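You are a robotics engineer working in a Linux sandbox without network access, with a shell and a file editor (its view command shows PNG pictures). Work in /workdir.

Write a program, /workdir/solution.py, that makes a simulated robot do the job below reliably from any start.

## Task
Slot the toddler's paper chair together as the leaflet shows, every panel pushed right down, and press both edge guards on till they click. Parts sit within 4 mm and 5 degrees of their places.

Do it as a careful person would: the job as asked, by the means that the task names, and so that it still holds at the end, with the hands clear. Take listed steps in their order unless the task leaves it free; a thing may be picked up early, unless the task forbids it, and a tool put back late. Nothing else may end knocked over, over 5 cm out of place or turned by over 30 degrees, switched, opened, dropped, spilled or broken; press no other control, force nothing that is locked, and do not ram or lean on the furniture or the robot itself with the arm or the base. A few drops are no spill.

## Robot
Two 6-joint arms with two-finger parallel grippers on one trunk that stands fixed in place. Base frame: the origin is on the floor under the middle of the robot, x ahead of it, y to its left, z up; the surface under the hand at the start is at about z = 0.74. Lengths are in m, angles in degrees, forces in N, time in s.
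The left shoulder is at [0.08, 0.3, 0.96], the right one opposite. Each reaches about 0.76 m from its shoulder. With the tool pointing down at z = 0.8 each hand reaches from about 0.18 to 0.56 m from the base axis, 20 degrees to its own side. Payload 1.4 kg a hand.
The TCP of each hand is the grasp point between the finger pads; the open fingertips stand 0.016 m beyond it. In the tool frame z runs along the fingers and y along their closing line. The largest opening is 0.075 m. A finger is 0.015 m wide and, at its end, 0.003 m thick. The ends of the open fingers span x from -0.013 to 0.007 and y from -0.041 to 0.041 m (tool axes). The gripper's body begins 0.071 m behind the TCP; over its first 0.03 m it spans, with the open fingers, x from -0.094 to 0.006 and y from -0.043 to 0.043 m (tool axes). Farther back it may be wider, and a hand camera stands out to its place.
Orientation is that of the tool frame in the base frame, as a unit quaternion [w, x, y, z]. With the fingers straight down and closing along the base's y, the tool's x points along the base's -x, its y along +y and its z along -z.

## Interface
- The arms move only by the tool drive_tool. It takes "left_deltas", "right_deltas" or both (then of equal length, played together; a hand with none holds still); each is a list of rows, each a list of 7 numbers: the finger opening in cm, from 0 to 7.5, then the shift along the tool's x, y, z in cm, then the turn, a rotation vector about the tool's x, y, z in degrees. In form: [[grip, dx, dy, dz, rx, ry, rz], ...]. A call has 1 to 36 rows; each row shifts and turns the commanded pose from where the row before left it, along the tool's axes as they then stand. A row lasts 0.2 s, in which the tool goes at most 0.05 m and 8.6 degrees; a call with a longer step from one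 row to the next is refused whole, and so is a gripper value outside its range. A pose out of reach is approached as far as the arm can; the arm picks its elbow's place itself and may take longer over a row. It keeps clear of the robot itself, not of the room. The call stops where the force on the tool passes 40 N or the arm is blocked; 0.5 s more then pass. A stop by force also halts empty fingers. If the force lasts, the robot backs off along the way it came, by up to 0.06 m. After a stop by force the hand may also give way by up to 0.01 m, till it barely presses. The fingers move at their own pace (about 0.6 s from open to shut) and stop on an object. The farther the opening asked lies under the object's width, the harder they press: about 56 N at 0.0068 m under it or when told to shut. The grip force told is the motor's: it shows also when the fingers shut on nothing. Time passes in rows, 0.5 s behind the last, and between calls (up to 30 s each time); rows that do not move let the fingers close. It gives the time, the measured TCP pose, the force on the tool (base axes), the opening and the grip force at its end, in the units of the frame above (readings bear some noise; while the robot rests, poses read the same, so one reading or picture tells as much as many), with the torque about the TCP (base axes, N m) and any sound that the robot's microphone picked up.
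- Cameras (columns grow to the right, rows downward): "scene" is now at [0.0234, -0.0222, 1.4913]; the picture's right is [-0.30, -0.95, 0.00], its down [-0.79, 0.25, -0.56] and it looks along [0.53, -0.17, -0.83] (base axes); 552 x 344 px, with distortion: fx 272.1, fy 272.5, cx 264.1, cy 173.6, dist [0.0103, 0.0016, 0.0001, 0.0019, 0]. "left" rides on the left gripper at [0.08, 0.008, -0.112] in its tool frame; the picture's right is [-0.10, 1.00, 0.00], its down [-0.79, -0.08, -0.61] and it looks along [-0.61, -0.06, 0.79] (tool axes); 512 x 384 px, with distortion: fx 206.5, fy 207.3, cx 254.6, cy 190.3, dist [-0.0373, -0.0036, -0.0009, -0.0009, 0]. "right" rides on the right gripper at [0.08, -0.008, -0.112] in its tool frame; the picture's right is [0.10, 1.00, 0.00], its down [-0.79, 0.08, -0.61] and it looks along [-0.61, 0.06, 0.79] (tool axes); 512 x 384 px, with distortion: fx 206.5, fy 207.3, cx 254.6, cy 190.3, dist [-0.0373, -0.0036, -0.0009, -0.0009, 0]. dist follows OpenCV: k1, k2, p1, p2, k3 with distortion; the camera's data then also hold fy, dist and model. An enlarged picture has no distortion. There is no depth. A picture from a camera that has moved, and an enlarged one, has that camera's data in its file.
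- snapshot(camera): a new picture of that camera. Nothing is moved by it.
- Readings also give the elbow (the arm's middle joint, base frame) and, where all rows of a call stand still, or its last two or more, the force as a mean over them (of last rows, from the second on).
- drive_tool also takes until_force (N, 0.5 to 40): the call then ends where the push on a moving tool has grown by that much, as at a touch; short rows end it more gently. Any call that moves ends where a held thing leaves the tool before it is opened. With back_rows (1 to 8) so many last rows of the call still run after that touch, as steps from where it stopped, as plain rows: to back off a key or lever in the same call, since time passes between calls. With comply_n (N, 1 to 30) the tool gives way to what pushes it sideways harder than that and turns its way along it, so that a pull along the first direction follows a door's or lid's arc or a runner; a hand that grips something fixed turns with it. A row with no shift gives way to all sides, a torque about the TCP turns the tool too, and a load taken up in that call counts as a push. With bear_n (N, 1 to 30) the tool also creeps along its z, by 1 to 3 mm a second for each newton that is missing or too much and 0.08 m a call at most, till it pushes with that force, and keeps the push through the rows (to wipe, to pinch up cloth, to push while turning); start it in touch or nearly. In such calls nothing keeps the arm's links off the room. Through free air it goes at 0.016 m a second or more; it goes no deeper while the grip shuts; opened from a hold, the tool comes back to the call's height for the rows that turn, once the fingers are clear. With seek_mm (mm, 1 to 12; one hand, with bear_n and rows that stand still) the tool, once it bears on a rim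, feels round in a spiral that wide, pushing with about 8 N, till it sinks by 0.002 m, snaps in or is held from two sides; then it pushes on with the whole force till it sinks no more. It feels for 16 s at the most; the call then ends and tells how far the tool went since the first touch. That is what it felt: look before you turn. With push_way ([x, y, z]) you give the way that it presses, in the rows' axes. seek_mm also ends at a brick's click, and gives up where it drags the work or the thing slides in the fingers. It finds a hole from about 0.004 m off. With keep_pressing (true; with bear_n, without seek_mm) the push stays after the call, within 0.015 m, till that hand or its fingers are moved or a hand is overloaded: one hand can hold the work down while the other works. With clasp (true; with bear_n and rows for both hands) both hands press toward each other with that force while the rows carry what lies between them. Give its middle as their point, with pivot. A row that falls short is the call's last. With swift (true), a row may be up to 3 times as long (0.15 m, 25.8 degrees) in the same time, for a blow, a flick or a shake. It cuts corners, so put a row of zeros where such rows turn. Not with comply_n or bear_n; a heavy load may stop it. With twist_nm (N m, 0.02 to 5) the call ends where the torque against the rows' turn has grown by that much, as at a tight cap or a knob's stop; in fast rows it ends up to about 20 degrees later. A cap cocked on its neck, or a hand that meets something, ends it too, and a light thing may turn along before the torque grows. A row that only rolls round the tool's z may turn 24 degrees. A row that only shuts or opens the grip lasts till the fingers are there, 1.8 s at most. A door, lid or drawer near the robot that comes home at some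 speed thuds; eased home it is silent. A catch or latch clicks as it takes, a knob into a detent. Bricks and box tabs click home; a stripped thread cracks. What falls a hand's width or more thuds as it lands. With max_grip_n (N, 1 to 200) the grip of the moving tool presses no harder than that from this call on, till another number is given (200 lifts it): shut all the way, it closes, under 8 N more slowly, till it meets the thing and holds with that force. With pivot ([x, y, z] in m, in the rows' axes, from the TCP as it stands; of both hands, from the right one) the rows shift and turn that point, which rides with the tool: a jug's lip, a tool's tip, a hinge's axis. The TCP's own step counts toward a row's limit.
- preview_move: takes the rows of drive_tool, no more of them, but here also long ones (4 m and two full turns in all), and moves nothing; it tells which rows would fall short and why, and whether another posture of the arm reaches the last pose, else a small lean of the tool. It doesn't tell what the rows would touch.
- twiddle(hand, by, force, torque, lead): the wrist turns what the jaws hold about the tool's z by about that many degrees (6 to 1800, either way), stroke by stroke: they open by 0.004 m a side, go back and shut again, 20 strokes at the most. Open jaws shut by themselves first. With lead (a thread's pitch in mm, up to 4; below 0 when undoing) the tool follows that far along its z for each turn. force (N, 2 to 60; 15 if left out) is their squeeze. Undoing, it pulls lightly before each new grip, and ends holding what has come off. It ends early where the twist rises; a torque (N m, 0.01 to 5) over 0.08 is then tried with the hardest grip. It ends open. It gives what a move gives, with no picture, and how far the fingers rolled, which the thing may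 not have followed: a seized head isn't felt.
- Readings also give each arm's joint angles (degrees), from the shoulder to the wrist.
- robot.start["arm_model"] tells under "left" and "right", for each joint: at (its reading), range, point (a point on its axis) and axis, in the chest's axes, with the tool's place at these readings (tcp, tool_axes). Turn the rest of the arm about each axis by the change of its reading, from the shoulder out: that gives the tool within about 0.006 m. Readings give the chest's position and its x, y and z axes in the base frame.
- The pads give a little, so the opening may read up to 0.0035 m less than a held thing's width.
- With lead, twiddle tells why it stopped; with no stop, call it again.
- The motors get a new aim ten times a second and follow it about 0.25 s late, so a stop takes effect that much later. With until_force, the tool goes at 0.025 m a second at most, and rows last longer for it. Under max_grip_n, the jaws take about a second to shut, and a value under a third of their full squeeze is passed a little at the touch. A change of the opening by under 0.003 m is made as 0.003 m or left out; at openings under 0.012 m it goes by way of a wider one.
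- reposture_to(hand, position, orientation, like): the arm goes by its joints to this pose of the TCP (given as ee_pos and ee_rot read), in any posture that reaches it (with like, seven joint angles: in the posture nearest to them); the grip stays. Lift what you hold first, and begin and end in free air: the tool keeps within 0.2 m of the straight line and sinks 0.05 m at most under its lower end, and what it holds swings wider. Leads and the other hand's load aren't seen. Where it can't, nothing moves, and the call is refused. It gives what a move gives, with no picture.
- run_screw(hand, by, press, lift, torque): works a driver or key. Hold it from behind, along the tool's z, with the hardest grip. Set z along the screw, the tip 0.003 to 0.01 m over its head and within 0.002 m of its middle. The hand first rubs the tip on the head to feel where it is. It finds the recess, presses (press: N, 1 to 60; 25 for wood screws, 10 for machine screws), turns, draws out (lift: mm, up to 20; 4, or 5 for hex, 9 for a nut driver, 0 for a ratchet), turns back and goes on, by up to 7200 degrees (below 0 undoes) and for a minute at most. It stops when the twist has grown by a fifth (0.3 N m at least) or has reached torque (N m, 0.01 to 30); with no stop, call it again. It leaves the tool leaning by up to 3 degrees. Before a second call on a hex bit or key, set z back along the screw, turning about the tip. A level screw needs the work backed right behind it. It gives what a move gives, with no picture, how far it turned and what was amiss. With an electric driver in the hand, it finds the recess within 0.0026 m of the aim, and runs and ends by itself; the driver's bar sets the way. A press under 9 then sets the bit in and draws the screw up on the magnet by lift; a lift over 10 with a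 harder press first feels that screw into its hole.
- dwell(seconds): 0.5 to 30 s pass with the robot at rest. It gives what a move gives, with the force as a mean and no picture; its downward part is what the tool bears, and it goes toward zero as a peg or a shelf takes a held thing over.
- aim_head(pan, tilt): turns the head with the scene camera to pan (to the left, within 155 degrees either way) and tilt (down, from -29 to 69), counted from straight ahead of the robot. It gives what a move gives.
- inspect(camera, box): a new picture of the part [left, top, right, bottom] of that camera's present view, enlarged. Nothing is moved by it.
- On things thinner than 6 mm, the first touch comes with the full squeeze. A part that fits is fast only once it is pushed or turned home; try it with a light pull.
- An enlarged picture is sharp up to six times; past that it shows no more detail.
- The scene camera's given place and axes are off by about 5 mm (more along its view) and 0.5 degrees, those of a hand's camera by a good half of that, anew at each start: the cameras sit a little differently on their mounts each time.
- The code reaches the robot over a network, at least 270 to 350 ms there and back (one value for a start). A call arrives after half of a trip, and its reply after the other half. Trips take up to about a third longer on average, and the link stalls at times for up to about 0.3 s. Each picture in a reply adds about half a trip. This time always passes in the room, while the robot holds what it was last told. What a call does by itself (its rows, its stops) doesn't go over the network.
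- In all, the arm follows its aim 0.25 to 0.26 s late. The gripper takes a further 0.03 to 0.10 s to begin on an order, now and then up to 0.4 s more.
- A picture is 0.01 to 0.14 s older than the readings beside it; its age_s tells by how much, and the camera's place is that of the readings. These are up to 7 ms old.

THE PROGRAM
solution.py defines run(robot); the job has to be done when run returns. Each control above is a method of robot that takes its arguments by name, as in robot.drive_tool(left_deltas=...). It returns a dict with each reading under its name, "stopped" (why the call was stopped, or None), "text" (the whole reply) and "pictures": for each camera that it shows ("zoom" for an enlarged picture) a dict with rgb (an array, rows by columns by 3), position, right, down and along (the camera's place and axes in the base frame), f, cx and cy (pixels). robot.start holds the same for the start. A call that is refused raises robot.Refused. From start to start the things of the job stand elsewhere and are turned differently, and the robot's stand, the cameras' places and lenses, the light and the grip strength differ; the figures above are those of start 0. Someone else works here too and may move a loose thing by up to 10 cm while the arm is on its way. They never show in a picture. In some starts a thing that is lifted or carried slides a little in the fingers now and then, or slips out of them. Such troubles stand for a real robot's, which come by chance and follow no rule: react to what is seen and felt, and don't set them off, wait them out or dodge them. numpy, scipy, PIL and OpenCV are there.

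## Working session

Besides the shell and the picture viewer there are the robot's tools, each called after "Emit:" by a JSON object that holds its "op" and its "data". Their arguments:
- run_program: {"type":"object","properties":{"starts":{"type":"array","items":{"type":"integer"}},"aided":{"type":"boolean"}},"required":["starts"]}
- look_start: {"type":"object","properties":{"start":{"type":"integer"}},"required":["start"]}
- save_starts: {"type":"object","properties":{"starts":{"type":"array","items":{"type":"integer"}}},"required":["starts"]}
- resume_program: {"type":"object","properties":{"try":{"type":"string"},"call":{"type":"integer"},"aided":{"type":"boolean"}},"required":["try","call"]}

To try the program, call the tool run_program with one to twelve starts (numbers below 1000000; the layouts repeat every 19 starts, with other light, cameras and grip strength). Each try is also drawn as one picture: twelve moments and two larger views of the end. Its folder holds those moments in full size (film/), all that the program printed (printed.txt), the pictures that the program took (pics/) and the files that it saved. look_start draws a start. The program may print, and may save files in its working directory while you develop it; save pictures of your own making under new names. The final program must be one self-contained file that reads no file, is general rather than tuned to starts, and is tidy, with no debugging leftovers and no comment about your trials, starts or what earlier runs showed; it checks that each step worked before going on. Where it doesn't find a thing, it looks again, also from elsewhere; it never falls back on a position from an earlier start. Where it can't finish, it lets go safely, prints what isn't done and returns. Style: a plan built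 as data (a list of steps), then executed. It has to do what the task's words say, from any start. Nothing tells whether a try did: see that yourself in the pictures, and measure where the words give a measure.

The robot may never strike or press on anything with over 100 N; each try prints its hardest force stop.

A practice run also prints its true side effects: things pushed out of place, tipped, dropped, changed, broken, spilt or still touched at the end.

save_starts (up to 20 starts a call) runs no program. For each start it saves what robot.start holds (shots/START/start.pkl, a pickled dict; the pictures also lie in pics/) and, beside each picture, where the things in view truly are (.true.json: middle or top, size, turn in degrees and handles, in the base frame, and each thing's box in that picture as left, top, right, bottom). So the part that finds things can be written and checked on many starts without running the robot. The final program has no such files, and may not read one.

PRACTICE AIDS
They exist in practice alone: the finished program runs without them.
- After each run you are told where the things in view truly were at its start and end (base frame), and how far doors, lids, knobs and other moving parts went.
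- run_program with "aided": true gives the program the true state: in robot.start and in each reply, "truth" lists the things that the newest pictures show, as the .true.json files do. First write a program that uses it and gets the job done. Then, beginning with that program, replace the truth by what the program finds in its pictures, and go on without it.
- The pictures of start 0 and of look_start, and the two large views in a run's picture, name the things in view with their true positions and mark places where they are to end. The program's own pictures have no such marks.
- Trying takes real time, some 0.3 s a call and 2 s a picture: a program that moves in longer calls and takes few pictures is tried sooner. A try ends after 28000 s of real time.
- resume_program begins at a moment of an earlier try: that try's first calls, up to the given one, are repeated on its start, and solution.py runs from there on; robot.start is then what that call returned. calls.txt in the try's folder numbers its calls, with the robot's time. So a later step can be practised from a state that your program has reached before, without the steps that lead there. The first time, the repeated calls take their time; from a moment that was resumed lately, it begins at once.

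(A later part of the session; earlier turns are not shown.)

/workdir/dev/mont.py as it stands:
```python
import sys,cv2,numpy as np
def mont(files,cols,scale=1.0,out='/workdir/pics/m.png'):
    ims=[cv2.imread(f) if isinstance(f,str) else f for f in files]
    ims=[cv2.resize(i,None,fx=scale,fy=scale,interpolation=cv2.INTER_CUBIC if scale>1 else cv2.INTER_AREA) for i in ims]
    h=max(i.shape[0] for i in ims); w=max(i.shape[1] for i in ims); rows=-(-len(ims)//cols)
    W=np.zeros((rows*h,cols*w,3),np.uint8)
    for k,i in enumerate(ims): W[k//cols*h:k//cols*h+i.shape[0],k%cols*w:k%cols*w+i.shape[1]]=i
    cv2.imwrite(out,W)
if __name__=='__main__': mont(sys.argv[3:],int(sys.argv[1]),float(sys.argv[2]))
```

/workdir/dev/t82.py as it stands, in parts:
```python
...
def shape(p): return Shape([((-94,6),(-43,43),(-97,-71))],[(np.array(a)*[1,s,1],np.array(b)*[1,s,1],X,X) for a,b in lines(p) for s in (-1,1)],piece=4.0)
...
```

View /workdir/pics/m.png

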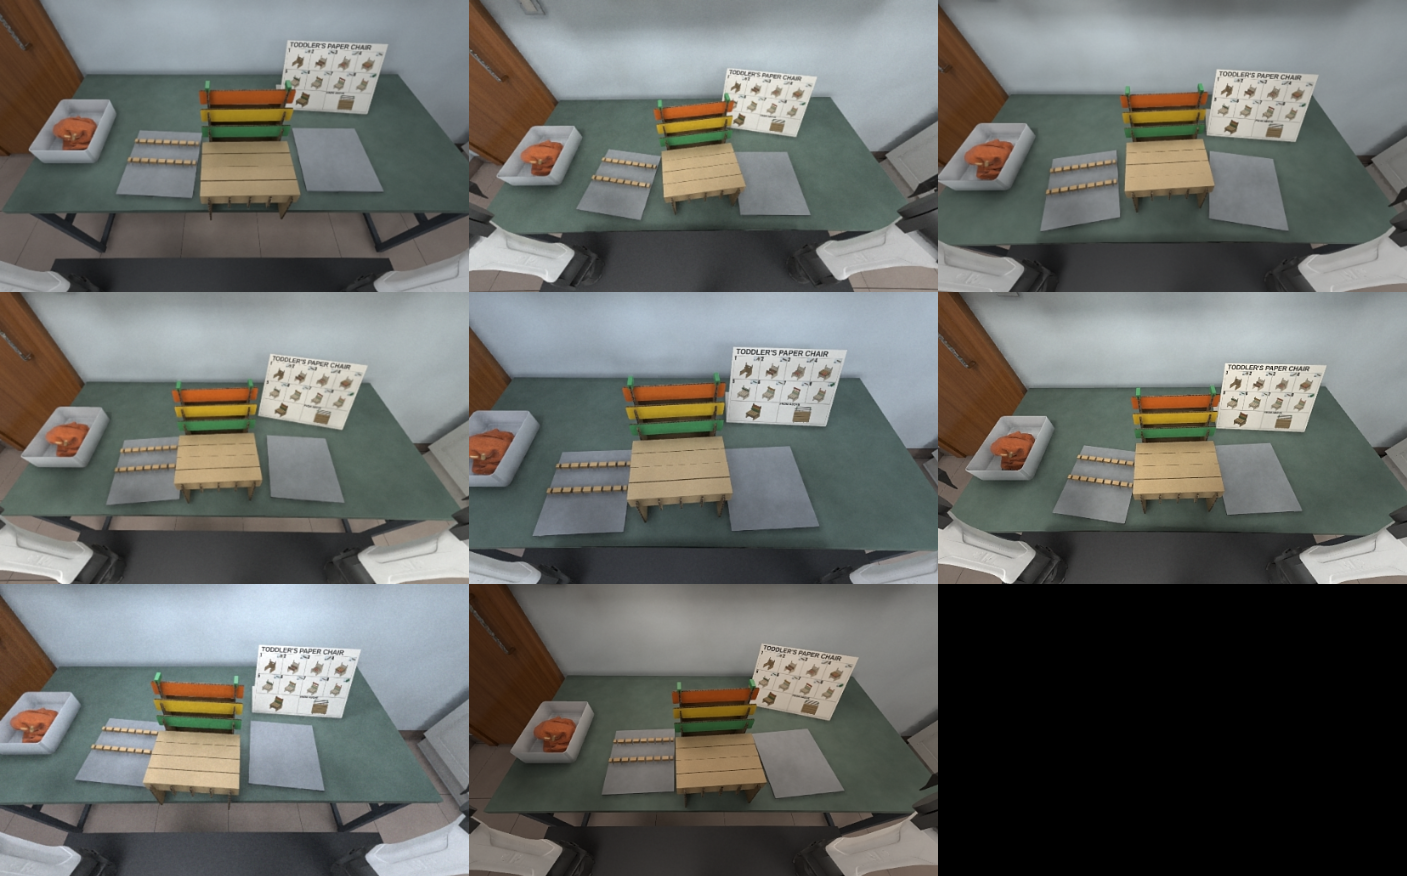

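Emit:
{"op": "run_program", "data": {"starts": [190,193,195,197,199,201,202,204,206,207,208,210]}}

```text
start 190: the program ran to its end; ended at 1070 s after 691 calls; force stops 0; side effects: none; picture: runs/028_start190/film.png
truly, at the start (base frame, m): toddler chair frame middle [0.41, -0.103, 0.912], turned -81.0 degrees; slotted cross bar middle [0.401, 0.132, 0.794], turned -4.0 degrees; slotted cross bar middle [0.398, 0.098, 0.794], turned -4.0 degrees; seat rib middle [0.449, 0.231, 0.784], turned -4.0 degrees; seat rib middle [0.446, 0.197, 0.784], turned -4.0 degrees; seat rib middle [0.443, 0.163, 0.784], turned -4.0 degrees; back slat middle [0.414, 0.302, 0.775], turned -4.0 degrees; back slat middle [0.411, 0.268, 0.775], turned -4.0 degrees; back slat middle [0.417, 0.336, 0.775], turned -4.0 degrees; seat channel middle [0.406, -0.315, 0.775], turned -5.0 degrees; seat channel middle [0.4, -0.387, 0.775], turned -5.0 degrees; seat channel middle [0.393, -0.458, 0.775], turned -5.0 degrees; seat channel middle [0.386, -0.53, 0.775], turned -5.0 degrees; edge guard middle [0.277, 0.244, 0.755], turned 25.0 degrees; edge guard middle [0.278, 0.171, 0.755], turned -66.0 degrees; panel stand middle [0.408, 0.217, 0.752], turned -94.0 degrees
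truly, at the end (base frame, m): toddler chair frame middle [0.403, -0.091, 0.912], turned -84.0 degrees; seat rib middle [0.364, -0.036, 0.859], turned 6.0 degrees; seat rib middle [0.37, -0.095, 0.859], turned 6.0 degrees; seat rib middle [0.376, -0.155, 0.859], turned 6.0 degrees; back slat middle [0.486, -0.084, 0.936], turned -84.0 degrees; back slat middle [0.507, -0.081, 0.99], turned -84.0 degrees; back slat middle [0.529, -0.079, 1.044], turned -84.0 degrees; seat channel middle [0.296, -0.103, 0.874], turned 96.0 degrees; seat channel middle [0.345, -0.098, 0.874], turned 96.0 degrees; seat channel middle [0.395, -0.093, 0.874], turned 96.0 degrees; seat channel middle [0.444, -0.088, 0.874], turned 96.0 degrees; edge guard middle [0.522, 0.042, 1.081], turned 95.0 degrees; edge guard middle [0.547, -0.197, 1.081], turned 96.0 degrees; seat board middle [0.396, -0.422, 0.744], turned -95.0 degrees; orange t-shirt middle [0.521, 0.618, 0.776], its own corners (two of the hem, then the upper outer ends) [[0.525, 0.539, 0.745], [0.517, 0.611, 0.745], [0.619, 0.667, 0.745], [0.444, 0.563, 0.745]], the middle of its top edge [0.543, 0.702, 0.749], 20% lying open; garment tub middle [0.53, 0.615, 0.782], turned 0.0 degrees
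The chair is slotted together and both guards have clicked on.

start 193: the program ran to its end; ended at 1071 s after 724 calls; force stops 0; side effects: none; picture: runs/028_start193/film.png
truly, at the start (base frame, m): toddler chair frame middle [0.374, 0.083, 0.912], turned -83.0 degrees; slotted cross bar middle [0.364, 0.33, 0.794], turned -2.0 degrees; slotted cross bar middle [0.363, 0.296, 0.794], turned -2.0 degrees; seat rib middle [0.406, 0.431, 0.784], turned -2.0 degrees; seat rib middle [0.405, 0.397, 0.784], turned -2.0 degrees; seat rib middle [0.404, 0.363, 0.784], turned -2.0 degrees; back slat middle [0.368, 0.5, 0.775], turned -2.0 degrees; back slat middle [0.367, 0.466, 0.775], turned -2.0 degrees; back slat middle [0.369, 0.534, 0.775], turned -2.0 degrees; seat channel middle [0.379, -0.115, 0.775], turned 0.0 degrees; seat channel middle [0.379, -0.187, 0.775], turned 0.0 degrees; seat channel middle [0.379, -0.259, 0.775], turned 0.0 degrees; seat channel middle [0.379, -0.331, 0.775], turned 0.0 degrees; edge guard middle [0.236, 0.43, 0.755], turned -98.0 degrees; edge guard middle [0.245, 0.383, 0.757], turned -92.0 degrees; seat board middle [0.379, -0.223, 0.744], turned -90.0 degrees
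truly, at the end (base frame, m): toddler chair frame middle [0.373, 0.083, 0.912], turned -83.0 degrees; seat rib middle [0.333, 0.138, 0.859], turned 7.0 degrees; seat rib middle [0.34, 0.078, 0.859], turned 7.0 degrees; seat rib middle [0.348, 0.019, 0.859], turned 8.0 degrees; back slat middle [0.456, 0.093, 0.936], turned -82.0 degrees; back slat middle [0.478, 0.095, 0.99], turned -82.0 degrees; back slat middle [0.5, 0.099, 1.044], turned -82.0 degrees; seat channel middle [0.267, 0.069, 0.874], turned 97.0 degrees; seat channel middle [0.316, 0.076, 0.874], turned 97.0 degrees; seat channel middle [0.365, 0.08, 0.874], turned 98.0 degrees; seat channel middle [0.414, 0.089, 0.874], turned 97.0 degrees; edge guard middle [0.488, 0.219, 1.081], turned -82.0 degrees; edge guard middle [0.519, -0.019, 1.081], turned -84.0 degrees; panel stand middle [0.366, 0.415, 0.752], turned -92.0 degrees
The chair is slotted together and both guards have clicked on.

start 195: the program ran to its end; ended at 938 s after 674 calls; force stops 0; side effects: none; picture: runs/028_start195/film.png
truly, at the start (base frame, m): toddler chair frame middle [0.481, 0.047, 0.912], turned -91.0 degrees; slotted cross bar middle [0.474, 0.299, 0.794], turned -14.0 degrees; slotted cross bar middle [0.466, 0.266, 0.794], turned -14.0 degrees; seat rib middle [0.537, 0.388, 0.784], turned -14.0 degrees; seat rib middle [0.529, 0.355, 0.784], turned -14.0 degrees; seat rib middle [0.521, 0.322, 0.784], turned -14.0 degrees; back slat middle [0.514, 0.464, 0.775], turned -14.0 degrees; back slat middle [0.506, 0.431, 0.775], turned -14.0 degrees; back slat middle [0.522, 0.497, 0.775], turned -14.0 degrees; seat channel middle [0.479, -0.132, 0.771], turned 5.0 degrees; seat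 channel middle [0.49, -0.249, 0.775], turned 0.0 degrees; seat channel middle [0.49, -0.321, 0.775], turned 0.0 degrees; seat channel middle [0.475, -0.438, 0.774], turned -22.0 degrees; edge guard middle [0.361, 0.424, 0.755], turned -159.0 degrees; edge guard middle [0.369, 0.375, 0.757], turned -104.0 degrees; seat board middle [0.49, -0.285, 0.744], turned -90.0 degrees
truly, at the end (base frame, m): toddler chair frame middle [0.437, 0.05, 0.912], turned -85.0 degrees; slotted cross bar middle [0.33, 0.041, 0.849], turned -85.0 degrees; slotted cross bar middle [0.479, 0.054, 0.849], turned -85.0 degrees; seat rib middle [0.399, 0.108, 0.859], turned 5.0 degrees; seat rib middle [0.404, 0.048, 0.859], turned 5.0 degrees; seat rib middle [0.409, -0.012, 0.859], turned 5.0 degrees; back slat middle [0.514, 0.464, 0.775], turned -14.0 degrees; back slat middle [0.506, 0.431, 0.775], turned -14.0 degrees; back slat middle [0.522, 0.497, 0.775], turned -14.0 degrees; seat channel middle [0.479, -0.132, 0.771], turned 5.0 degrees; seat channel middle [0.429, 0.05, 0.874], turned 95.0 degrees; seat channel middle [0.329, 0.04, 0.874], turned 95.0 degrees; seat channel middle [0.379, 0.045, 0.874], turned 95.0 degrees; edge guard middle [0.361, 0.424, 0.755], turned -164.0 degrees; edge guard middle [0.369, 0.375, 0.757], turned -104.0 degrees
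channel: the channel is not found
channel: the right hand's camera does not show what it should
channel: no way is found to get hold of the channel
channel: no way is found to get hold of the channel
channel: the channel is not found
channel: no way is found to get hold of the channel
channel: no way is found to get hold of the channel
channel: the channel is not found
Not done: channel, green slat, yellow slat, red slat, guard, guard, whole chair

start 197: the program ran to its end; ended at 1121 s after 687 calls; force stops 0; side effects: none; picture: runs/028_start197/film.png
truly, at the start (base frame, m): toddler chair frame middle [0.448, -0.05, 0.912], turned -92.0 degrees; slotted cross bar middle [0.44, 0.18, 0.794], turned 0.0 degrees; slotted cross bar middle [0.44, 0.146, 0.794], turned 0.0 degrees; seat rib middle [0.48, 0.282, 0.784], turned 0.0 degrees; seat rib middle [0.48, 0.248, 0.784], turned 0.0 degrees; seat rib middle [0.48, 0.214, 0.784], turned 0.0 degrees; back slat middle [0.44, 0.35, 0.775], turned 0.0 degrees; back slat middle [0.44, 0.316, 0.775], turned 0.0 degrees; back slat middle [0.44, 0.384, 0.775], turned 0.0 degrees; seat channel middle [0.425, -0.264, 0.775], turned 4.0 degrees; seat channel middle [0.43, -0.336, 0.775], turned 4.0 degrees; seat channel middle [0.436, -0.408, 0.775], turned 4.0 degrees; seat channel middle [0.408, -0.526, 0.774], turned -154.0 degrees; edge guard middle [0.32, 0.278, 0.757], turned -90.0 degrees; edge guard middle [0.294, 0.21, 0.755], turned 171.0 degrees; panel stand middle [0.44, 0.265, 0.752], turned -90.0 degrees
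truly, at the end (base frame, m): toddler chair frame middle [0.439, -0.038, 0.912], turned -88.0 degrees; seat rib middle [0.404, 0.021, 0.859], turned 2.0 degrees; seat rib middle [0.405, -0.039, 0.859], turned 2.0 degrees; seat rib middle [0.407, -0.099, 0.859], turned 1.0 degrees; back slat middle [0.521, -0.036, 0.936], turned -88.0 degrees; back slat middle [0.543, -0.034, 0.99], turned -88.0 degrees; back slat middle [0.565, -0.035, 1.044], turned -88.0 degrees; seat channel middle [0.331, -0.04, 0.874], turned 92.0 degrees; seat channel middle [0.38, -0.039, 0.874], turned 91.0 degrees; seat channel middle [0.43, -0.038, 0.874], turned 91.0 degrees; seat channel middle [0.48, -0.037, 0.874], turned -88.0 degrees; edge guard middle [0.567, 0.086, 1.081], turned -89.0 degrees; edge guard middle [0.573, -0.154, 1.081], turned 91.0 degrees; seat board middle [0.433, -0.372, 0.744], turned -86.0 degrees; orange t-shirt middle [0.571, 0.668, 0.776], its own corners (two of the hem, then the upper outer ends) [[0.575, 0.589, 0.745], [0.567, 0.661, 0.745], [0.669, 0.717, 0.745], [0.494, 0.613, 0.745]], the middle of its top edge [0.593, 0.752, 0.749], 20% lying open
The chair is slotted together and both guards have clicked on.

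start 199: the program ran to its end; ended at 1226 s after 822 calls; force stops 0; side effects: none; picture: runs/028_start199/film.png
truly, at the start (base frame, m): toddler chair frame middle [0.566, -0.082, 0.912], turned -89.0 degrees; slotted cross bar middle [0.528, 0.141, 0.794], turned 2.0 degrees; slotted cross bar middle [0.528, 0.107, 0.794], turned 2.0 degrees; seat rib middle [0.565, 0.244, 0.784], turned 2.0 degrees; seat rib middle [0.566, 0.21, 0.784], turned 2.0 degrees; seat rib middle [0.567, 0.176, 0.784], turned 2.0 degrees; back slat middle [0.523, 0.311, 0.775], turned 2.0 degrees; back slat middle [0.524, 0.277, 0.775], turned 2.0 degrees; back slat middle [0.522, 0.345, 0.775], turned 2.0 degrees; seat channel middle [0.569, -0.341, 0.775], turned -9.0 degrees; seat channel middle [0.558, -0.412, 0.775], turned -9.0 degrees; seat channel middle [0.547, -0.483, 0.775], turned -9.0 degrees; seat channel middle [0.536, -0.554, 0.775], turned -9.0 degrees; edge guard middle [0.405, 0.235, 0.757], turned -88.0 degrees; edge guard middle [0.394, 0.184, 0.755], turned -128.0 degrees; panel stand middle [0.525, 0.226, 0.752], turned -88.0 degrees
truly, at the end (base frame, m): toddler chair frame middle [0.465, -0.122, 0.912], turned -90.0 degrees; slotted cross bar middle [0.508, -0.122, 0.849], turned -90.0 degrees; seat rib middle [0.432, -0.062, 0.859], turned 0.0 degrees; seat rib middle [0.432, -0.122, 0.859], turned 0.0 degrees; seat rib middle [0.433, -0.182, 0.859], turned 0.0 degrees; back slat middle [0.549, -0.122, 0.936], turned -90.0 degrees; back slat middle [0.571, -0.122, 0.99], turned -90.0 degrees; back slat middle [0.593, -0.122, 1.044], turned -90.0 degrees; seat channel middle [0.357, -0.123, 0.874], turned 90.0 degrees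; seat channel middle [0.408, -0.122, 0.874], turned 90.0 degrees; seat channel middle [0.457, -0.122, 0.874], turned 90.0 degrees; seat channel middle [0.507, -0.122, 0.874], turned 90.0 degrees; edge guard middle [0.596, -0.002, 1.081], turned -89.0 degrees; edge guard middle [0.597, -0.242, 1.081], turned 91.0 degrees
The chair is slotted together and both guards have clicked on.

start 201: the program ran to its end; ended at 1015 s after 689 calls; force stops 0; side effects: none; picture: runs/028_start201/film.png
truly, at the start (base frame, m): toddler chair frame middle [0.492, -0.004, 0.912], turned -87.0 degrees; slotted cross bar middle [0.441, 0.235, 0.794], turned -4.0 degrees; slotted cross bar middle [0.438, 0.201, 0.794], turned -4.0 degrees; seat rib middle [0.487, 0.334, 0.784], turned -4.0 degrees; seat rib middle [0.485, 0.3, 0.784], turned -4.0 degrees; seat rib middle [0.483, 0.266, 0.784], turned -4.0 degrees; back slat middle [0.452, 0.404, 0.775], turned -4.0 degrees; back slat middle [0.449, 0.37, 0.775], turned -4.0 degrees; back slat middle [0.454, 0.438, 0.775], turned -4.0 degrees; seat channel middle [0.459, -0.224, 0.775], turned -1.0 degrees; seat channel middle [0.457, -0.296, 0.775], turned -1.0 degrees; seat channel middle [0.455, -0.368, 0.775], turned -1.0 degrees; seat channel middle [0.454, -0.44, 0.775], turned -1.0 degrees; edge guard middle [0.327, 0.34, 0.757], turned -94.0 degrees; edge guard middle [0.324, 0.292, 0.757], turned -94.0 degrees; panel stand middle [0.446, 0.319, 0.752], turned -94.0 degrees
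truly, at the end (base frame, m): toddler chair frame middle [0.744, 0.075, 0.912], turned 3.0 degrees; slotted cross bar middle [0.75, -0.033, 0.849], turned 3.0 degrees; slotted cross bar middle [0.742, 0.117, 0.849], turned 3.0 degrees; seat rib middle [0.686, 0.038, 0.859], turned 93.0 degrees; seat rib middle [0.747, 0.042, 0.859], turned 93.0 degrees; seat rib middle [0.806, 0.046, 0.859], turned 93.0 degrees; back slat middle [0.74, 0.159, 0.936], turned 3.0 degrees; back slat middle [0.739, 0.18, 0.99], turned 3.0 degrees; back slat middle [0.353, -0.353, 0.775], turned -60.0 degrees; seat channel middle [0.751, -0.033, 0.874], turned -176.0 degrees; seat channel middle [0.748, 0.017, 0.874], turned -177.0 degrees; seat channel middle [0.745, 0.067, 0.874], turned -177.0 degrees; seat channel middle [0.742, 0.117, 0.874], turned -177.0 degrees; edge guard middle [0.327, 0.34, 0.757], turned -94.0 degrees; edge guard middle [0.324, 0.292, 0.757], turned -94.0 degrees; panel stand middle [0.446, 0.319, 0.752], turned -94.0 degrees
red slat: the red slat is not seen right down in its slots
red slat: the frame is not where it was
red slat: the frame is not found
red slat: the frame is not found
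red slat: the frame is not found
red slat: the frame is not found
red slat: the frame is not found
Not done: red slat, guard, guard, whole chair

start 202: the program ran to its end; ended at 1106 s after 740 calls; force stops 0; side effects: none; picture: runs/028_start202/film.png
truly, at the start (base frame, m): toddler chair frame middle [0.414, 0.015, 0.912], turned -99.0 degrees; slotted cross bar middle [0.381, 0.25, 0.794], turned -3.0 degrees; slotted cross bar middle [0.379, 0.216, 0.794], turned -3.0 degrees; seat rib middle [0.426, 0.35, 0.784], turned -3.0 degrees; seat rib middle [0.424, 0.316, 0.784], turned -3.0 degrees; seat rib middle [0.423, 0.282, 0.784], turned -3.0 degrees; back slat middle [0.389, 0.419, 0.775], turned -3.0 degrees; back slat middle [0.387, 0.385, 0.775], turned -3.0 degrees; back slat middle [0.39, 0.453, 0.775], turned -3.0 degrees; seat channel middle [0.346, -0.188, 0.771], turned -6.0 degrees; seat channel middle [0.399, -0.301, 0.775], turned 2.0 degrees; seat channel middle [0.401, -0.373, 0.775], turned 2.0 degrees; seat channel middle [0.403, -0.445, 0.775], turned 2.0 degrees; edge guard middle [0.266, 0.353, 0.757], turned -93.0 degrees; edge guard middle [0.263, 0.305, 0.757], turned -93.0 degrees; panel stand middle [0.385, 0.334, 0.752], turned -93.0 degrees
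truly, at the end (base frame, m): toddler chair frame middle [0.415, 0.017, 0.912], turned -92.0 degrees; seat rib middle [0.383, 0.078, 0.859], turned -1.0 degrees; seat rib middle [0.381, 0.018, 0.859], turned -2.0 degrees; seat rib middle [0.38, -0.042, 0.859], turned -2.0 degrees; back slat middle [0.498, 0.015, 0.936], turned -92.0 degrees; back slat middle [0.519, 0.014, 0.99], turned -92.0 degrees; back slat middle [0.541, 0.013, 1.044], turned -92.0 degrees; seat channel middle [0.307, 0.02, 0.874], turned 88.0 degrees; seat channel middle [0.356, 0.019, 0.874], turned 88.0 degrees; seat channel middle [0.406, 0.016, 0.874], turned 88.0 degrees; seat channel middle [0.456, 0.016, 0.874], turned 88.0 degrees; edge guard middle [0.55, 0.133, 1.081], turned 88.0 degrees; edge guard middle [0.543, -0.107, 1.081], turned -91.0 degrees; panel stand middle [0.385, 0.333, 0.752], turned -93.0 degrees; orange t-shirt middle [0.521, 0.718, 0.776], its own corners (two of the hem, then the upper outer ends) [[0.525, 0.639, 0.745], [0.517, 0.711, 0.745], [0.619, 0.767, 0.745], [0.444, 0.663, 0.745]], the middle of its top edge [0.543, 0.802, 0.749], 20% lying open; garment tub middle [0.53, 0.715, 0.782], turned 0.0 degrees
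The chair is slotted together and both guards have clicked on.

start 204: the program ran to its end; ended at 1155 s after 732 calls; force stops 0; side effects: none; picture: runs/028_start204/film.png
truly, at the start (base frame, m): toddler chair frame middle [0.496, 0.012, 0.912], turned -91.0 degrees; slotted cross bar middle [0.485, 0.243, 0.794], turned -9.0 degrees; slotted cross bar middle [0.48, 0.21, 0.794], turned -9.0 degrees; seat rib middle [0.54, 0.338, 0.784], turned -9.0 degrees; seat rib middle [0.535, 0.304, 0.784], turned -9.0 degrees; seat rib middle [0.53, 0.271, 0.784], turned -9.0 degrees; back slat middle [0.511, 0.411, 0.775], turned -9.0 degrees; back slat middle [0.506, 0.378, 0.775], turned -9.0 degrees; back slat middle [0.517, 0.445, 0.775], turned -9.0 degrees; seat channel middle [0.531, -0.22, 0.771], turned 175.0 degrees; seat channel middle [0.497, -0.322, 0.775], turned 0.0 degrees; seat channel middle [0.497, -0.394, 0.775], turned 0.0 degrees; seat channel middle [0.497, -0.466, 0.775], turned 0.0 degrees; edge guard middle [0.359, 0.363, 0.755], turned 88.0 degrees; edge guard middle [0.357, 0.308, 0.755], turned 80.0 degrees; seat board middle [0.497, -0.358, 0.744], turned -90.0 degrees
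truly, at the end (base frame, m): toddler chair frame middle [0.428, 0.016, 0.912], turned -87.0 degrees; seat rib middle [0.392, 0.075, 0.859], turned 3.0 degrees; seat rib middle [0.395, 0.015, 0.859], turned 2.0 degrees; seat rib middle [0.398, -0.045, 0.859], turned 2.0 degrees; back slat middle [0.511, 0.019, 0.936], turned -87.0 degrees; back slat middle [0.533, 0.02, 0.99], turned -87.0 degrees; back slat middle [0.555, 0.021, 1.044], turned -87.0 degrees; seat channel middle [0.32, 0.012, 0.874], turned -87.0 degrees; seat channel middle [0.37, 0.014, 0.874], turned 93.0 degrees; seat channel middle [0.419, 0.017, 0.874], turned 93.0 degrees; seat channel middle [0.47, 0.017, 0.874], turned 93.0 degrees; edge guard middle [0.554, 0.142, 1.081], turned -87.0 degrees; edge guard middle [0.565, -0.098, 1.081], turned 93.0 degrees
The chair is slotted together and both guards have clicked on.

start 206: the program ran to its end; ended at 1309 s after 840 calls; force stops 0; side effects: none; picture: runs/028_start206/film.png
truly, at the start (base frame, m): toddler chair frame middle [0.493, 0.143, 0.912], turned -89.0 degrees; slotted cross bar middle [0.514, 0.347, 0.794], turned -1.0 degrees; slotted cross bar middle [0.513, 0.313, 0.794], turned -1.0 degrees; seat rib middle [0.556, 0.448, 0.784], turned -1.0 degrees; seat rib middle [0.555, 0.414, 0.784], turned -1.0 degrees; seat rib middle [0.554, 0.38, 0.784], turned -1.0 degrees; back slat middle [0.517, 0.517, 0.775], turned -1.0 degrees; back slat middle [0.517, 0.483, 0.775], turned -1.0 degrees; back slat middle [0.518, 0.551, 0.775], turned -1.0 degrees; seat channel middle [0.474, -0.103, 0.771], turned -173.0 degrees; seat channel middle [0.499, -0.223, 0.775], turned 1.0 degrees; seat channel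 middle [0.501, -0.295, 0.775], turned 1.0 degrees; seat channel middle [0.502, -0.367, 0.775], turned 1.0 degrees; edge guard middle [0.416, 0.433, 0.755], turned 71.0 degrees; edge guard middle [0.368, 0.394, 0.755], turned -176.0 degrees; seat board middle [0.5, -0.259, 0.744], turned -89.0 degrees
truly, at the end (base frame, m): toddler chair frame middle [0.395, 0.108, 0.912], turned -93.0 degrees; seat rib middle [0.365, 0.17, 0.859], turned -3.0 degrees; seat rib middle [0.362, 0.11, 0.859], turned -3.0 degrees; seat rib middle [0.359, 0.05, 0.859], turned -3.0 degrees; back slat middle [0.479, 0.104, 0.936], turned -93.0 degrees; back slat middle [0.5, 0.103, 0.99], turned -93.0 degrees; back slat middle [0.522, 0.101, 1.044], turned -93.0 degrees; seat channel middle [0.287, 0.113, 0.874], turned -93.0 degrees; seat channel middle [0.336, 0.111, 0.874], turned 87.0 degrees; seat channel middle [0.386, 0.109, 0.874], turned 87.0 degrees; seat channel middle [0.436, 0.107, 0.874], turned 87.0 degrees; edge guard middle [0.532, 0.222, 1.081], turned 88.0 degrees; edge guard middle [0.522, -0.018, 1.081], turned 87.0 degrees; panel stand middle [0.515, 0.431, 0.752], turned -91.0 degrees
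channel: the channel is not where it was
channel: the channel slipped out of the right hand
channel: the channel slipped out of the right hand
green slat: the green slat slipped out of the left hand
The chair is slotted together and both guards have clicked on.

start 207: the program ran to its end; ended at 1219 s after 790 calls; force stops 0; side effects: none; picture: runs/028_start207/film.png
truly, at the start (base frame, m): toddler chair frame middle [0.444, 0.027, 0.912], turned -75.0 degrees; slotted cross bar middle [0.383, 0.307, 0.794], turned 2.0 degrees; slotted cross bar middle [0.384, 0.273, 0.794], turned 2.0 degrees; seat rib middle [0.419, 0.41, 0.784], turned 2.0 degrees; seat rib middle [0.42, 0.376, 0.784], turned 2.0 degrees; seat rib middle [0.422, 0.342, 0.784], turned 2.0 degrees; back slat middle [0.376, 0.476, 0.775], turned 2.0 degrees; back slat middle [0.378, 0.442, 0.775], turned 2.0 degrees; back slat middle [0.375, 0.51, 0.775], turned 2.0 degrees; seat channel middle [0.407, -0.203, 0.775], turned -7.0 degrees; seat channel middle [0.398, -0.274, 0.775], turned -7.0 degrees; seat channel middle [0.39, -0.346, 0.775], turned -7.0 degrees; seat channel middle [0.381, -0.417, 0.775], turned -7.0 degrees; edge guard middle [0.268, 0.398, 0.755], turned -91.0 degrees; edge guard middle [0.243, 0.339, 0.755], turned 10.0 degrees; seat board middle [0.394, -0.31, 0.744], turned -97.0 degrees
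truly, at the end (base frame, m): toddler chair frame middle [0.424, 0.017, 0.912], turned -83.0 degrees; seat rib middle [0.384, 0.073, 0.859], turned 7.0 degrees; seat rib middle [0.391, 0.013, 0.859], turned 7.0 degrees; seat rib middle [0.399, -0.046, 0.859], turned 7.0 degrees; back slat middle [0.506, 0.028, 0.936], turned -83.0 degrees; back slat middle [0.528, 0.03, 0.99], turned -83.0 degrees; back slat middle [0.55, 0.033, 1.044], turned -83.0 degrees; seat channel middle [0.317, 0.004, 0.874], turned 97.0 degrees; seat channel middle [0.366, 0.009, 0.874], turned 97.0 degrees; seat channel middle [0.415, 0.016, 0.874], turned 97.0 degrees; seat channel middle [0.465, 0.022, 0.874], turned 97.0 degrees; edge guard middle [0.54, 0.153, 1.081], turned -83.0 degrees; edge guard middle [0.569, -0.086, 1.081], turned 98.0 degrees; panel stand middle [0.38, 0.391, 0.752], turned -88.0 degrees; orange t-shirt middle [0.521, 0.768, 0.776], its own corners (two of the hem, then the upper outer ends) [[0.525, 0.689, 0.745], [0.517, 0.761, 0.745], [0.619, 0.817, 0.745], [0.444, 0.713, 0.745]], the middle of its top edge [0.543, 0.852, 0.749], 20% lying open; seat board middle [0.394, -0.31, 0.744], turned -97.0 degrees
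The chair is slotted together and both guards have clicked on.

start 208: the program ran to its end; ended at 1243 s after 799 calls; force stops 0; side effects: none; picture: runs/028_start208/film.png
truly, at the start (base frame, m): toddler chair frame middle [0.431, 0.017, 0.912], turned -96.0 degrees; slotted cross bar middle [0.461, 0.235, 0.794], turned -1.0 degrees; slotted cross bar middle [0.46, 0.201, 0.794], turned -1.0 degrees; seat rib middle [0.504, 0.336, 0.784], turned -1.0 degrees; seat rib middle [0.503, 0.302, 0.784], turned -1.0 degrees; seat rib middle [0.502, 0.268, 0.784], turned -1.0 degrees; back slat middle [0.465, 0.405, 0.775], turned -1.0 degrees; back slat middle [0.464, 0.371, 0.775], turned -1.0 degrees; back slat middle [0.466, 0.439, 0.775], turned -1.0 degrees; seat channel middle [0.461, -0.22, 0.775], turned -4.0 degrees; seat channel middle [0.456, -0.292, 0.775], turned -4.0 degrees; seat channel middle [0.45, -0.363, 0.775], turned -4.0 degrees; seat channel middle [0.394, -0.434, 0.775], turned 175.0 degrees; edge guard middle [0.344, 0.336, 0.757], turned -91.0 degrees; edge guard middle [0.329, 0.297, 0.755], turned 82.0 degrees; seat board middle [0.453, -0.328, 0.744], turned -94.0 degrees
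truly, at the end (base frame, m): toddler chair frame middle [0.432, 0.018, 0.912], turned -88.0 degrees; seat rib middle [0.397, 0.077, 0.859], turned 2.0 degrees; seat rib middle [0.399, 0.017, 0.859], turned 2.0 degrees; seat rib middle [0.401, -0.043, 0.859], turned 2.0 degrees; back slat middle [0.515, 0.019, 0.936], turned -88.0 degrees; back slat middle [0.537, 0.02, 0.99], turned -88.0 degrees; back slat middle [0.559, 0.02, 1.044], turned -88.0 degrees; seat channel middle [0.325, 0.015, 0.874], turned 92.0 degrees; seat channel middle [0.374, 0.015, 0.874], turned 92.0 degrees; seat channel middle [0.424, 0.017, 0.874], turned 91.0 degrees; seat channel middle [0.473, 0.018, 0.874], turned -88.0 degrees; edge guard middle [0.56, 0.141, 1.081], turned 91.0 degrees; edge guard middle [0.567, -0.099, 1.081], turned 92.0 degrees; orange t-shirt middle [0.571, 0.718, 0.776], its own corners (two of the hem, then the upper outer ends) [[0.575, 0.639, 0.745], [0.567, 0.711, 0.745], [0.669, 0.767, 0.745], [0.494, 0.663, 0.745]], the middle of its top edge [0.593, 0.802, 0.749], 20% lying open
channel: the frame is not where it was
yellow slat: the yellow slat does not go into its slots
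The chair is slotted together and both guards have clicked on.

start 210: the program ran to its end; ended at 1227 s after 788 calls; force stops 0; side effects: none; picture: runs/028_start210/film.png
truly, at the start (base frame, m): toddler chair frame middle [0.572, -0.097, 0.912], turned -111.0 degrees; slotted cross bar middle [0.54, 0.154, 0.794], turned -3.0 degrees; slotted cross bar middle [0.538, 0.12, 0.794], turned -3.0 degrees; seat rib middle [0.586, 0.254, 0.784], turned -3.0 degrees; seat rib middle [0.584, 0.22, 0.784], turned -3.0 degrees; seat rib middle [0.582, 0.186, 0.784], turned -3.0 degrees; back slat middle [0.55, 0.324, 0.775], turned -3.0 degrees; back slat middle [0.548, 0.29, 0.775], turned -3.0 degrees; back slat middle [0.552, 0.358, 0.775], turned -3.0 degrees; seat channel middle [0.548, -0.308, 0.771], turned 2.0 degrees; seat channel middle [0.564, -0.415, 0.775], turned -1.0 degrees; seat channel middle [0.563, -0.487, 0.775], turned -1.0 degrees; seat channel middle [0.562, -0.559, 0.775], turned -1.0 degrees; edge guard middle [0.426, 0.259, 0.757], turned -93.0 degrees; edge guard middle [0.423, 0.211, 0.757], turned -93.0 degrees; panel stand middle [0.545, 0.239, 0.752], turned -93.0 degrees
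truly, at the end (base frame, m): toddler chair frame middle [0.469, -0.078, 0.912], turned -92.0 degrees; seat rib middle [0.437, -0.077, 0.859], turned -2.0 degrees; seat rib middle [0.435, -0.137, 0.859], turned -2.0 degrees; back slat middle [0.553, -0.08, 0.936], turned -92.0 degrees; back slat middle [0.576, -0.082, 0.99], turned -92.0 degrees; back slat middle [0.598, -0.082, 1.044], turned -92.0 degrees; seat channel middle [0.362, -0.074, 0.874], turned 88.0 degrees; seat channel middle [0.412, -0.076, 0.874], turned 88.0 degrees; seat channel middle [0.461, -0.078, 0.874], turned 88.0 degrees; seat channel middle [0.511, -0.08, 0.874], turned 88.0 degrees; edge guard middle [0.604, 0.038, 1.081], turned -93.0 degrees; edge guard middle [0.597, -0.202, 1.081], turned 88.0 degrees
guard: the left hand's camera does not show what it should
The chair is slotted together and both guards have clicked on.
```

```bash
cd /workdir; ls runs/028_start201/film; tail -n +590 runs/028_start201/calls.txt | cut -c1-150 | head -110 | tr '\n' ';'
```

```text
00_0s.png
01_65s.png
02_113s.png
03_194s.png
04_300s.png
05_467s.png
06_717s.png
07_843s.png
08_893s.png
09_925s.png
10_956s.png
11_1015s.png
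590 879.8 s inspect;591 880.7 s inspect;592 881.6 s inspect;593 882.5 s inspect;594 884.5 s aim_head;595 884.9 s snapshot;596 885.4 s inspect;597 887.9 s inspect;598 888.8 s inspect;599 889.7 s inspect;600 890.5 s inspect;601 892.5 s aim_head;602 892.9 s snapshot;603 893.5 s inspect;604 896.0 s inspect;605 896.9 s inspect;606 897.8 s inspect;607 898.6 s inspect;608 900.6 s aim_head;609 901.0 s snapshot;610 901.4 s inspect;611 904.2 s inspect;612 905.1 s inspect;613 906.1 s inspect;614 907.0 s inspect;615 909.0 s aim_head;616 909.3 s snapshot;617 909.8 s inspect;618 912.3 s inspect;619 913.2 s inspect;620 914.0 s inspect;621 914.8 s inspect;622 916.7 s aim_head;623 917.0 s snapshot;624 917.6 s inspect;625 919.9 s inspect;626 920.7 s inspect;627 921.6 s inspect;628 922.4 s inspect;629 924.3 s aim_head;630 924.7 s snapshot;631 925.2 s inspect;632 927.6 s inspect;633 928.5 s inspect;634 929.3 s inspect;635 930.2 s inspect;636 932.2 s aim_head;637 932.5 s snapshot;638 933.0 s inspect;639 935.4 s inspect;640 936.2 s inspect;641 937.1 s inspect;642 937.9 s inspect;643 939.9 s aim_head;644 940.2 s snapshot;645 940.8 s inspect;646 943.3 s inspect;647 944.2 s inspect;648 945.1 s inspect;649 946.0 s inspect;650 948.0 s aim_head;651 948.3 s snapshot;652 948.8 s inspect;653 951.5 s inspect;654 952.4 s inspect;655 953.3 s inspect;656 954.1 s inspect;657 956.1 s aim_head;658 956.5 s snapshot;659 957.0 s inspect;660 959.5 s inspect;661 960.5 s inspect;662 961.3 s inspect;663 962.1 s inspect;664 964.0 s aim_head;665 964.3 s snapshot;666 964.9 s inspect;667 967.1 s inspect;668 967.9 s inspect;669 968.8 s inspect;670 969.6 s inspect;671 971.6 s aim_head;672 971.9 s snapshot;673 972.4 s inspect;674 974.8 s inspect;675 975.6 s inspect;676 976.4 s inspect;677 977.2 s inspect;678 979.3 s aim_head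;679 979.6 s snapshot;680 980.1 s inspect;681 982.6 s inspect;682 983.4 s inspect;683 984.3 s inspect;684 985.1 s inspect;685 1000.2 s drive_tool;686 1002.6 s drive_tool;687 1003.8 s drive_tool;688 1007.6 s drive_tool;689 1014.5 s drive_tool;
```

View /workdir/runs/028_start201/film.png

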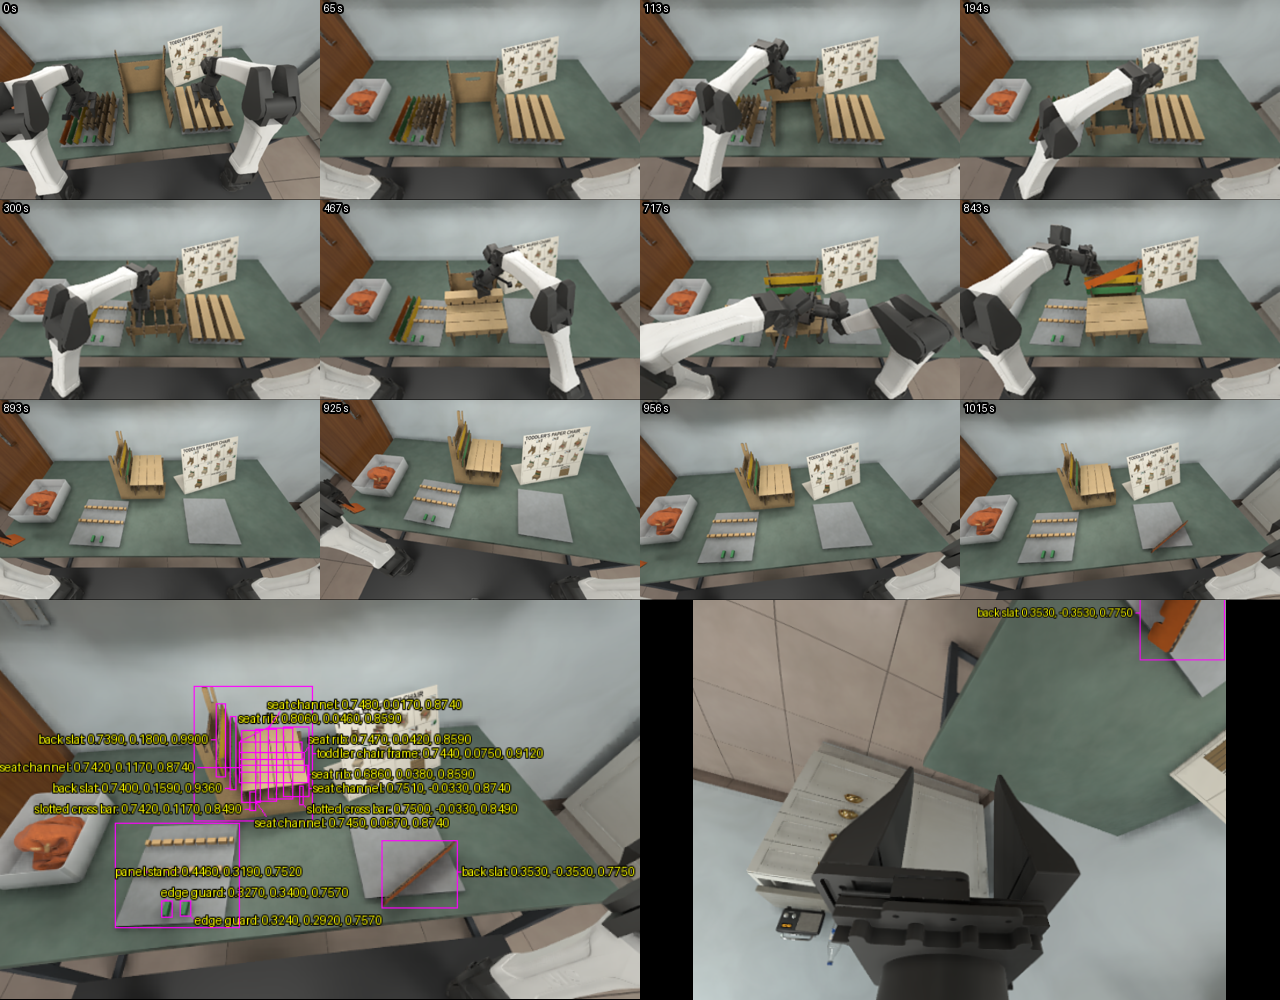

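View /workdir/runs/028_start195/film.png

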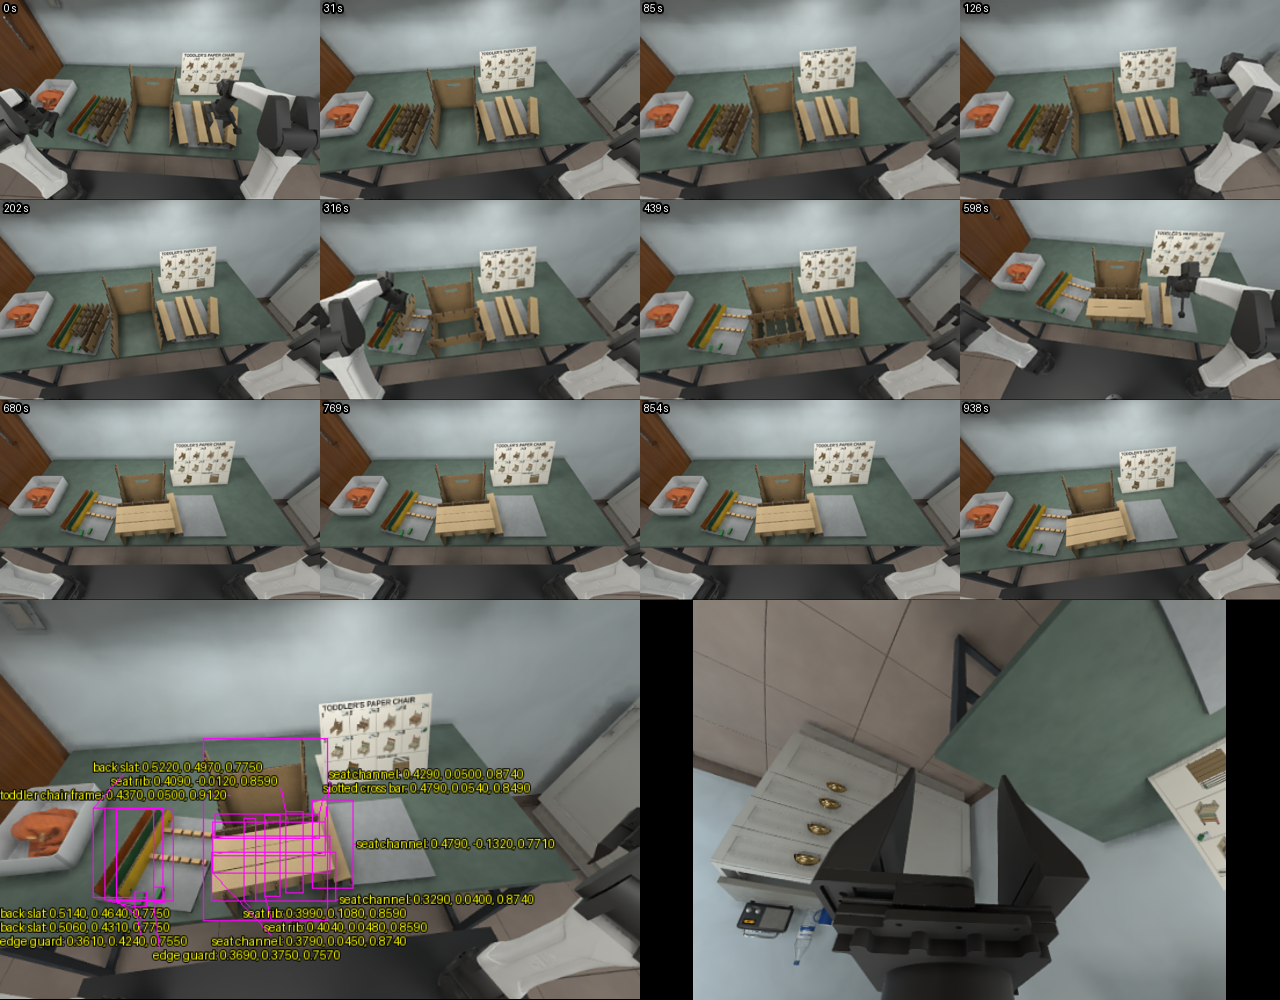

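```bash
cd /workdir; sed -n 505,585p runs/028_start201/calls.txt | sed 's/drive_tool/D/; s/snapshot/S/; s/inspect/I/; s/ s / /' | tr '\n' ';'; echo; ls runs/028_start201/pics | grep png | awk -F_ '$1>=560 && $1<=640' | tr '\n' ' '; ls runs/028_start201/pics | grep -c png; ls runs/028_start201/pics | grep png | tail -1
```

```text
505 737.8 D;506 739.0 D;507 740.0 D;508 740.3 S;509 740.9 I;510 741.3 I;511 743.9 D;512 744.9 D;513 746.0 D;514 747.0 D;515 748.1 D;516 749.1 D;517 750.3 D;518 751.5 D;519 752.5 D;520 753.8 D;521 754.1 S;522 754.7 I;523 755.1 I;524 757.9 D;525 759.0 D;526 760.2 D;527 761.3 D;528 762.6 D;529 762.9 S;530 763.4 I;531 763.9 I;532 766.5 D;533 767.5 D;534 768.5 D;535 769.6 D;536 770.9 D;537 772.1 D;538 773.1 D;539 774.4 D;540 774.7 S;541 775.2 I;542 775.7 I;543 778.5 D;544 780.0 D;545 781.9 D;546 782.2 S;547 782.8 I;548 783.3 I;549 790.1 D;550 794.2 D;551 799.4 D;552 800.8 aim_head;553 801.1 S;554 801.6 I;555 802.5 I;556 803.5 I;557 813.6 D;558 814.1 S;559 814.6 I;560 821.2 D;561 840.5 D;562 840.9 S;563 841.4 I;564 843.4 D;565 844.5 D;566 844.9 S;567 845.4 I;568 847.3 D;569 850.1 D;570 851.2 D;571 851.5 S;572 852.0 I;573 854.1 D;574 856.5 D;575 856.9 S;576 857.4 I;577 861.0 D;578 862.7 D;579 867.5 D;580 868.8 aim_head;581 869.1 S;582 869.7 I;583 872.0 I;584 872.8 I;585 873.6 I;
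567_left.png 568_zoom.png 570_zoom.png 576_left.png 577_zoom.png 578_zoom.png 587_left.png 588_zoom.png 589_zoom.png 593_left.png 594_zoom.png 595_zoom.png 601_scene.png 602_zoom.png 603_zoom.png 604_zoom.png 606_left.png 607_zoom.png 610_left.png 611_zoom.png 615_left.png 616_zoom.png 620_left.png 621_zoom.png 624_left.png 625_zoom.png 630_scene.png 631_zoom.png 632_zoom.png 633_zoom.png 634_zoom.png 635_zoom.png 637_scene.png 638_zoom.png 639_zoom.png 640_zoom.png 333
733_zoom.png
```

```bash
cd /workdir/dev; python3 - <<'E'
import cv2
from mont import mont
d='/workdir/runs/028_start201/pics/'
def g(n):
    im=cv2.imread(d+n+'.png'); im=cv2.resize(im,(512,int(512*im.shape[0]/im.shape[1]))); cv2.putText(im,n,(5,20),0,.7,(0,0,255),2); return im
mont([g(n) for n in '568_zoom 577_zoom 588_zoom 589_zoom 593_left 594_zoom 595_zoom 602_zoom 606_left'.split()],3)
E
```

```text
(no output)
```

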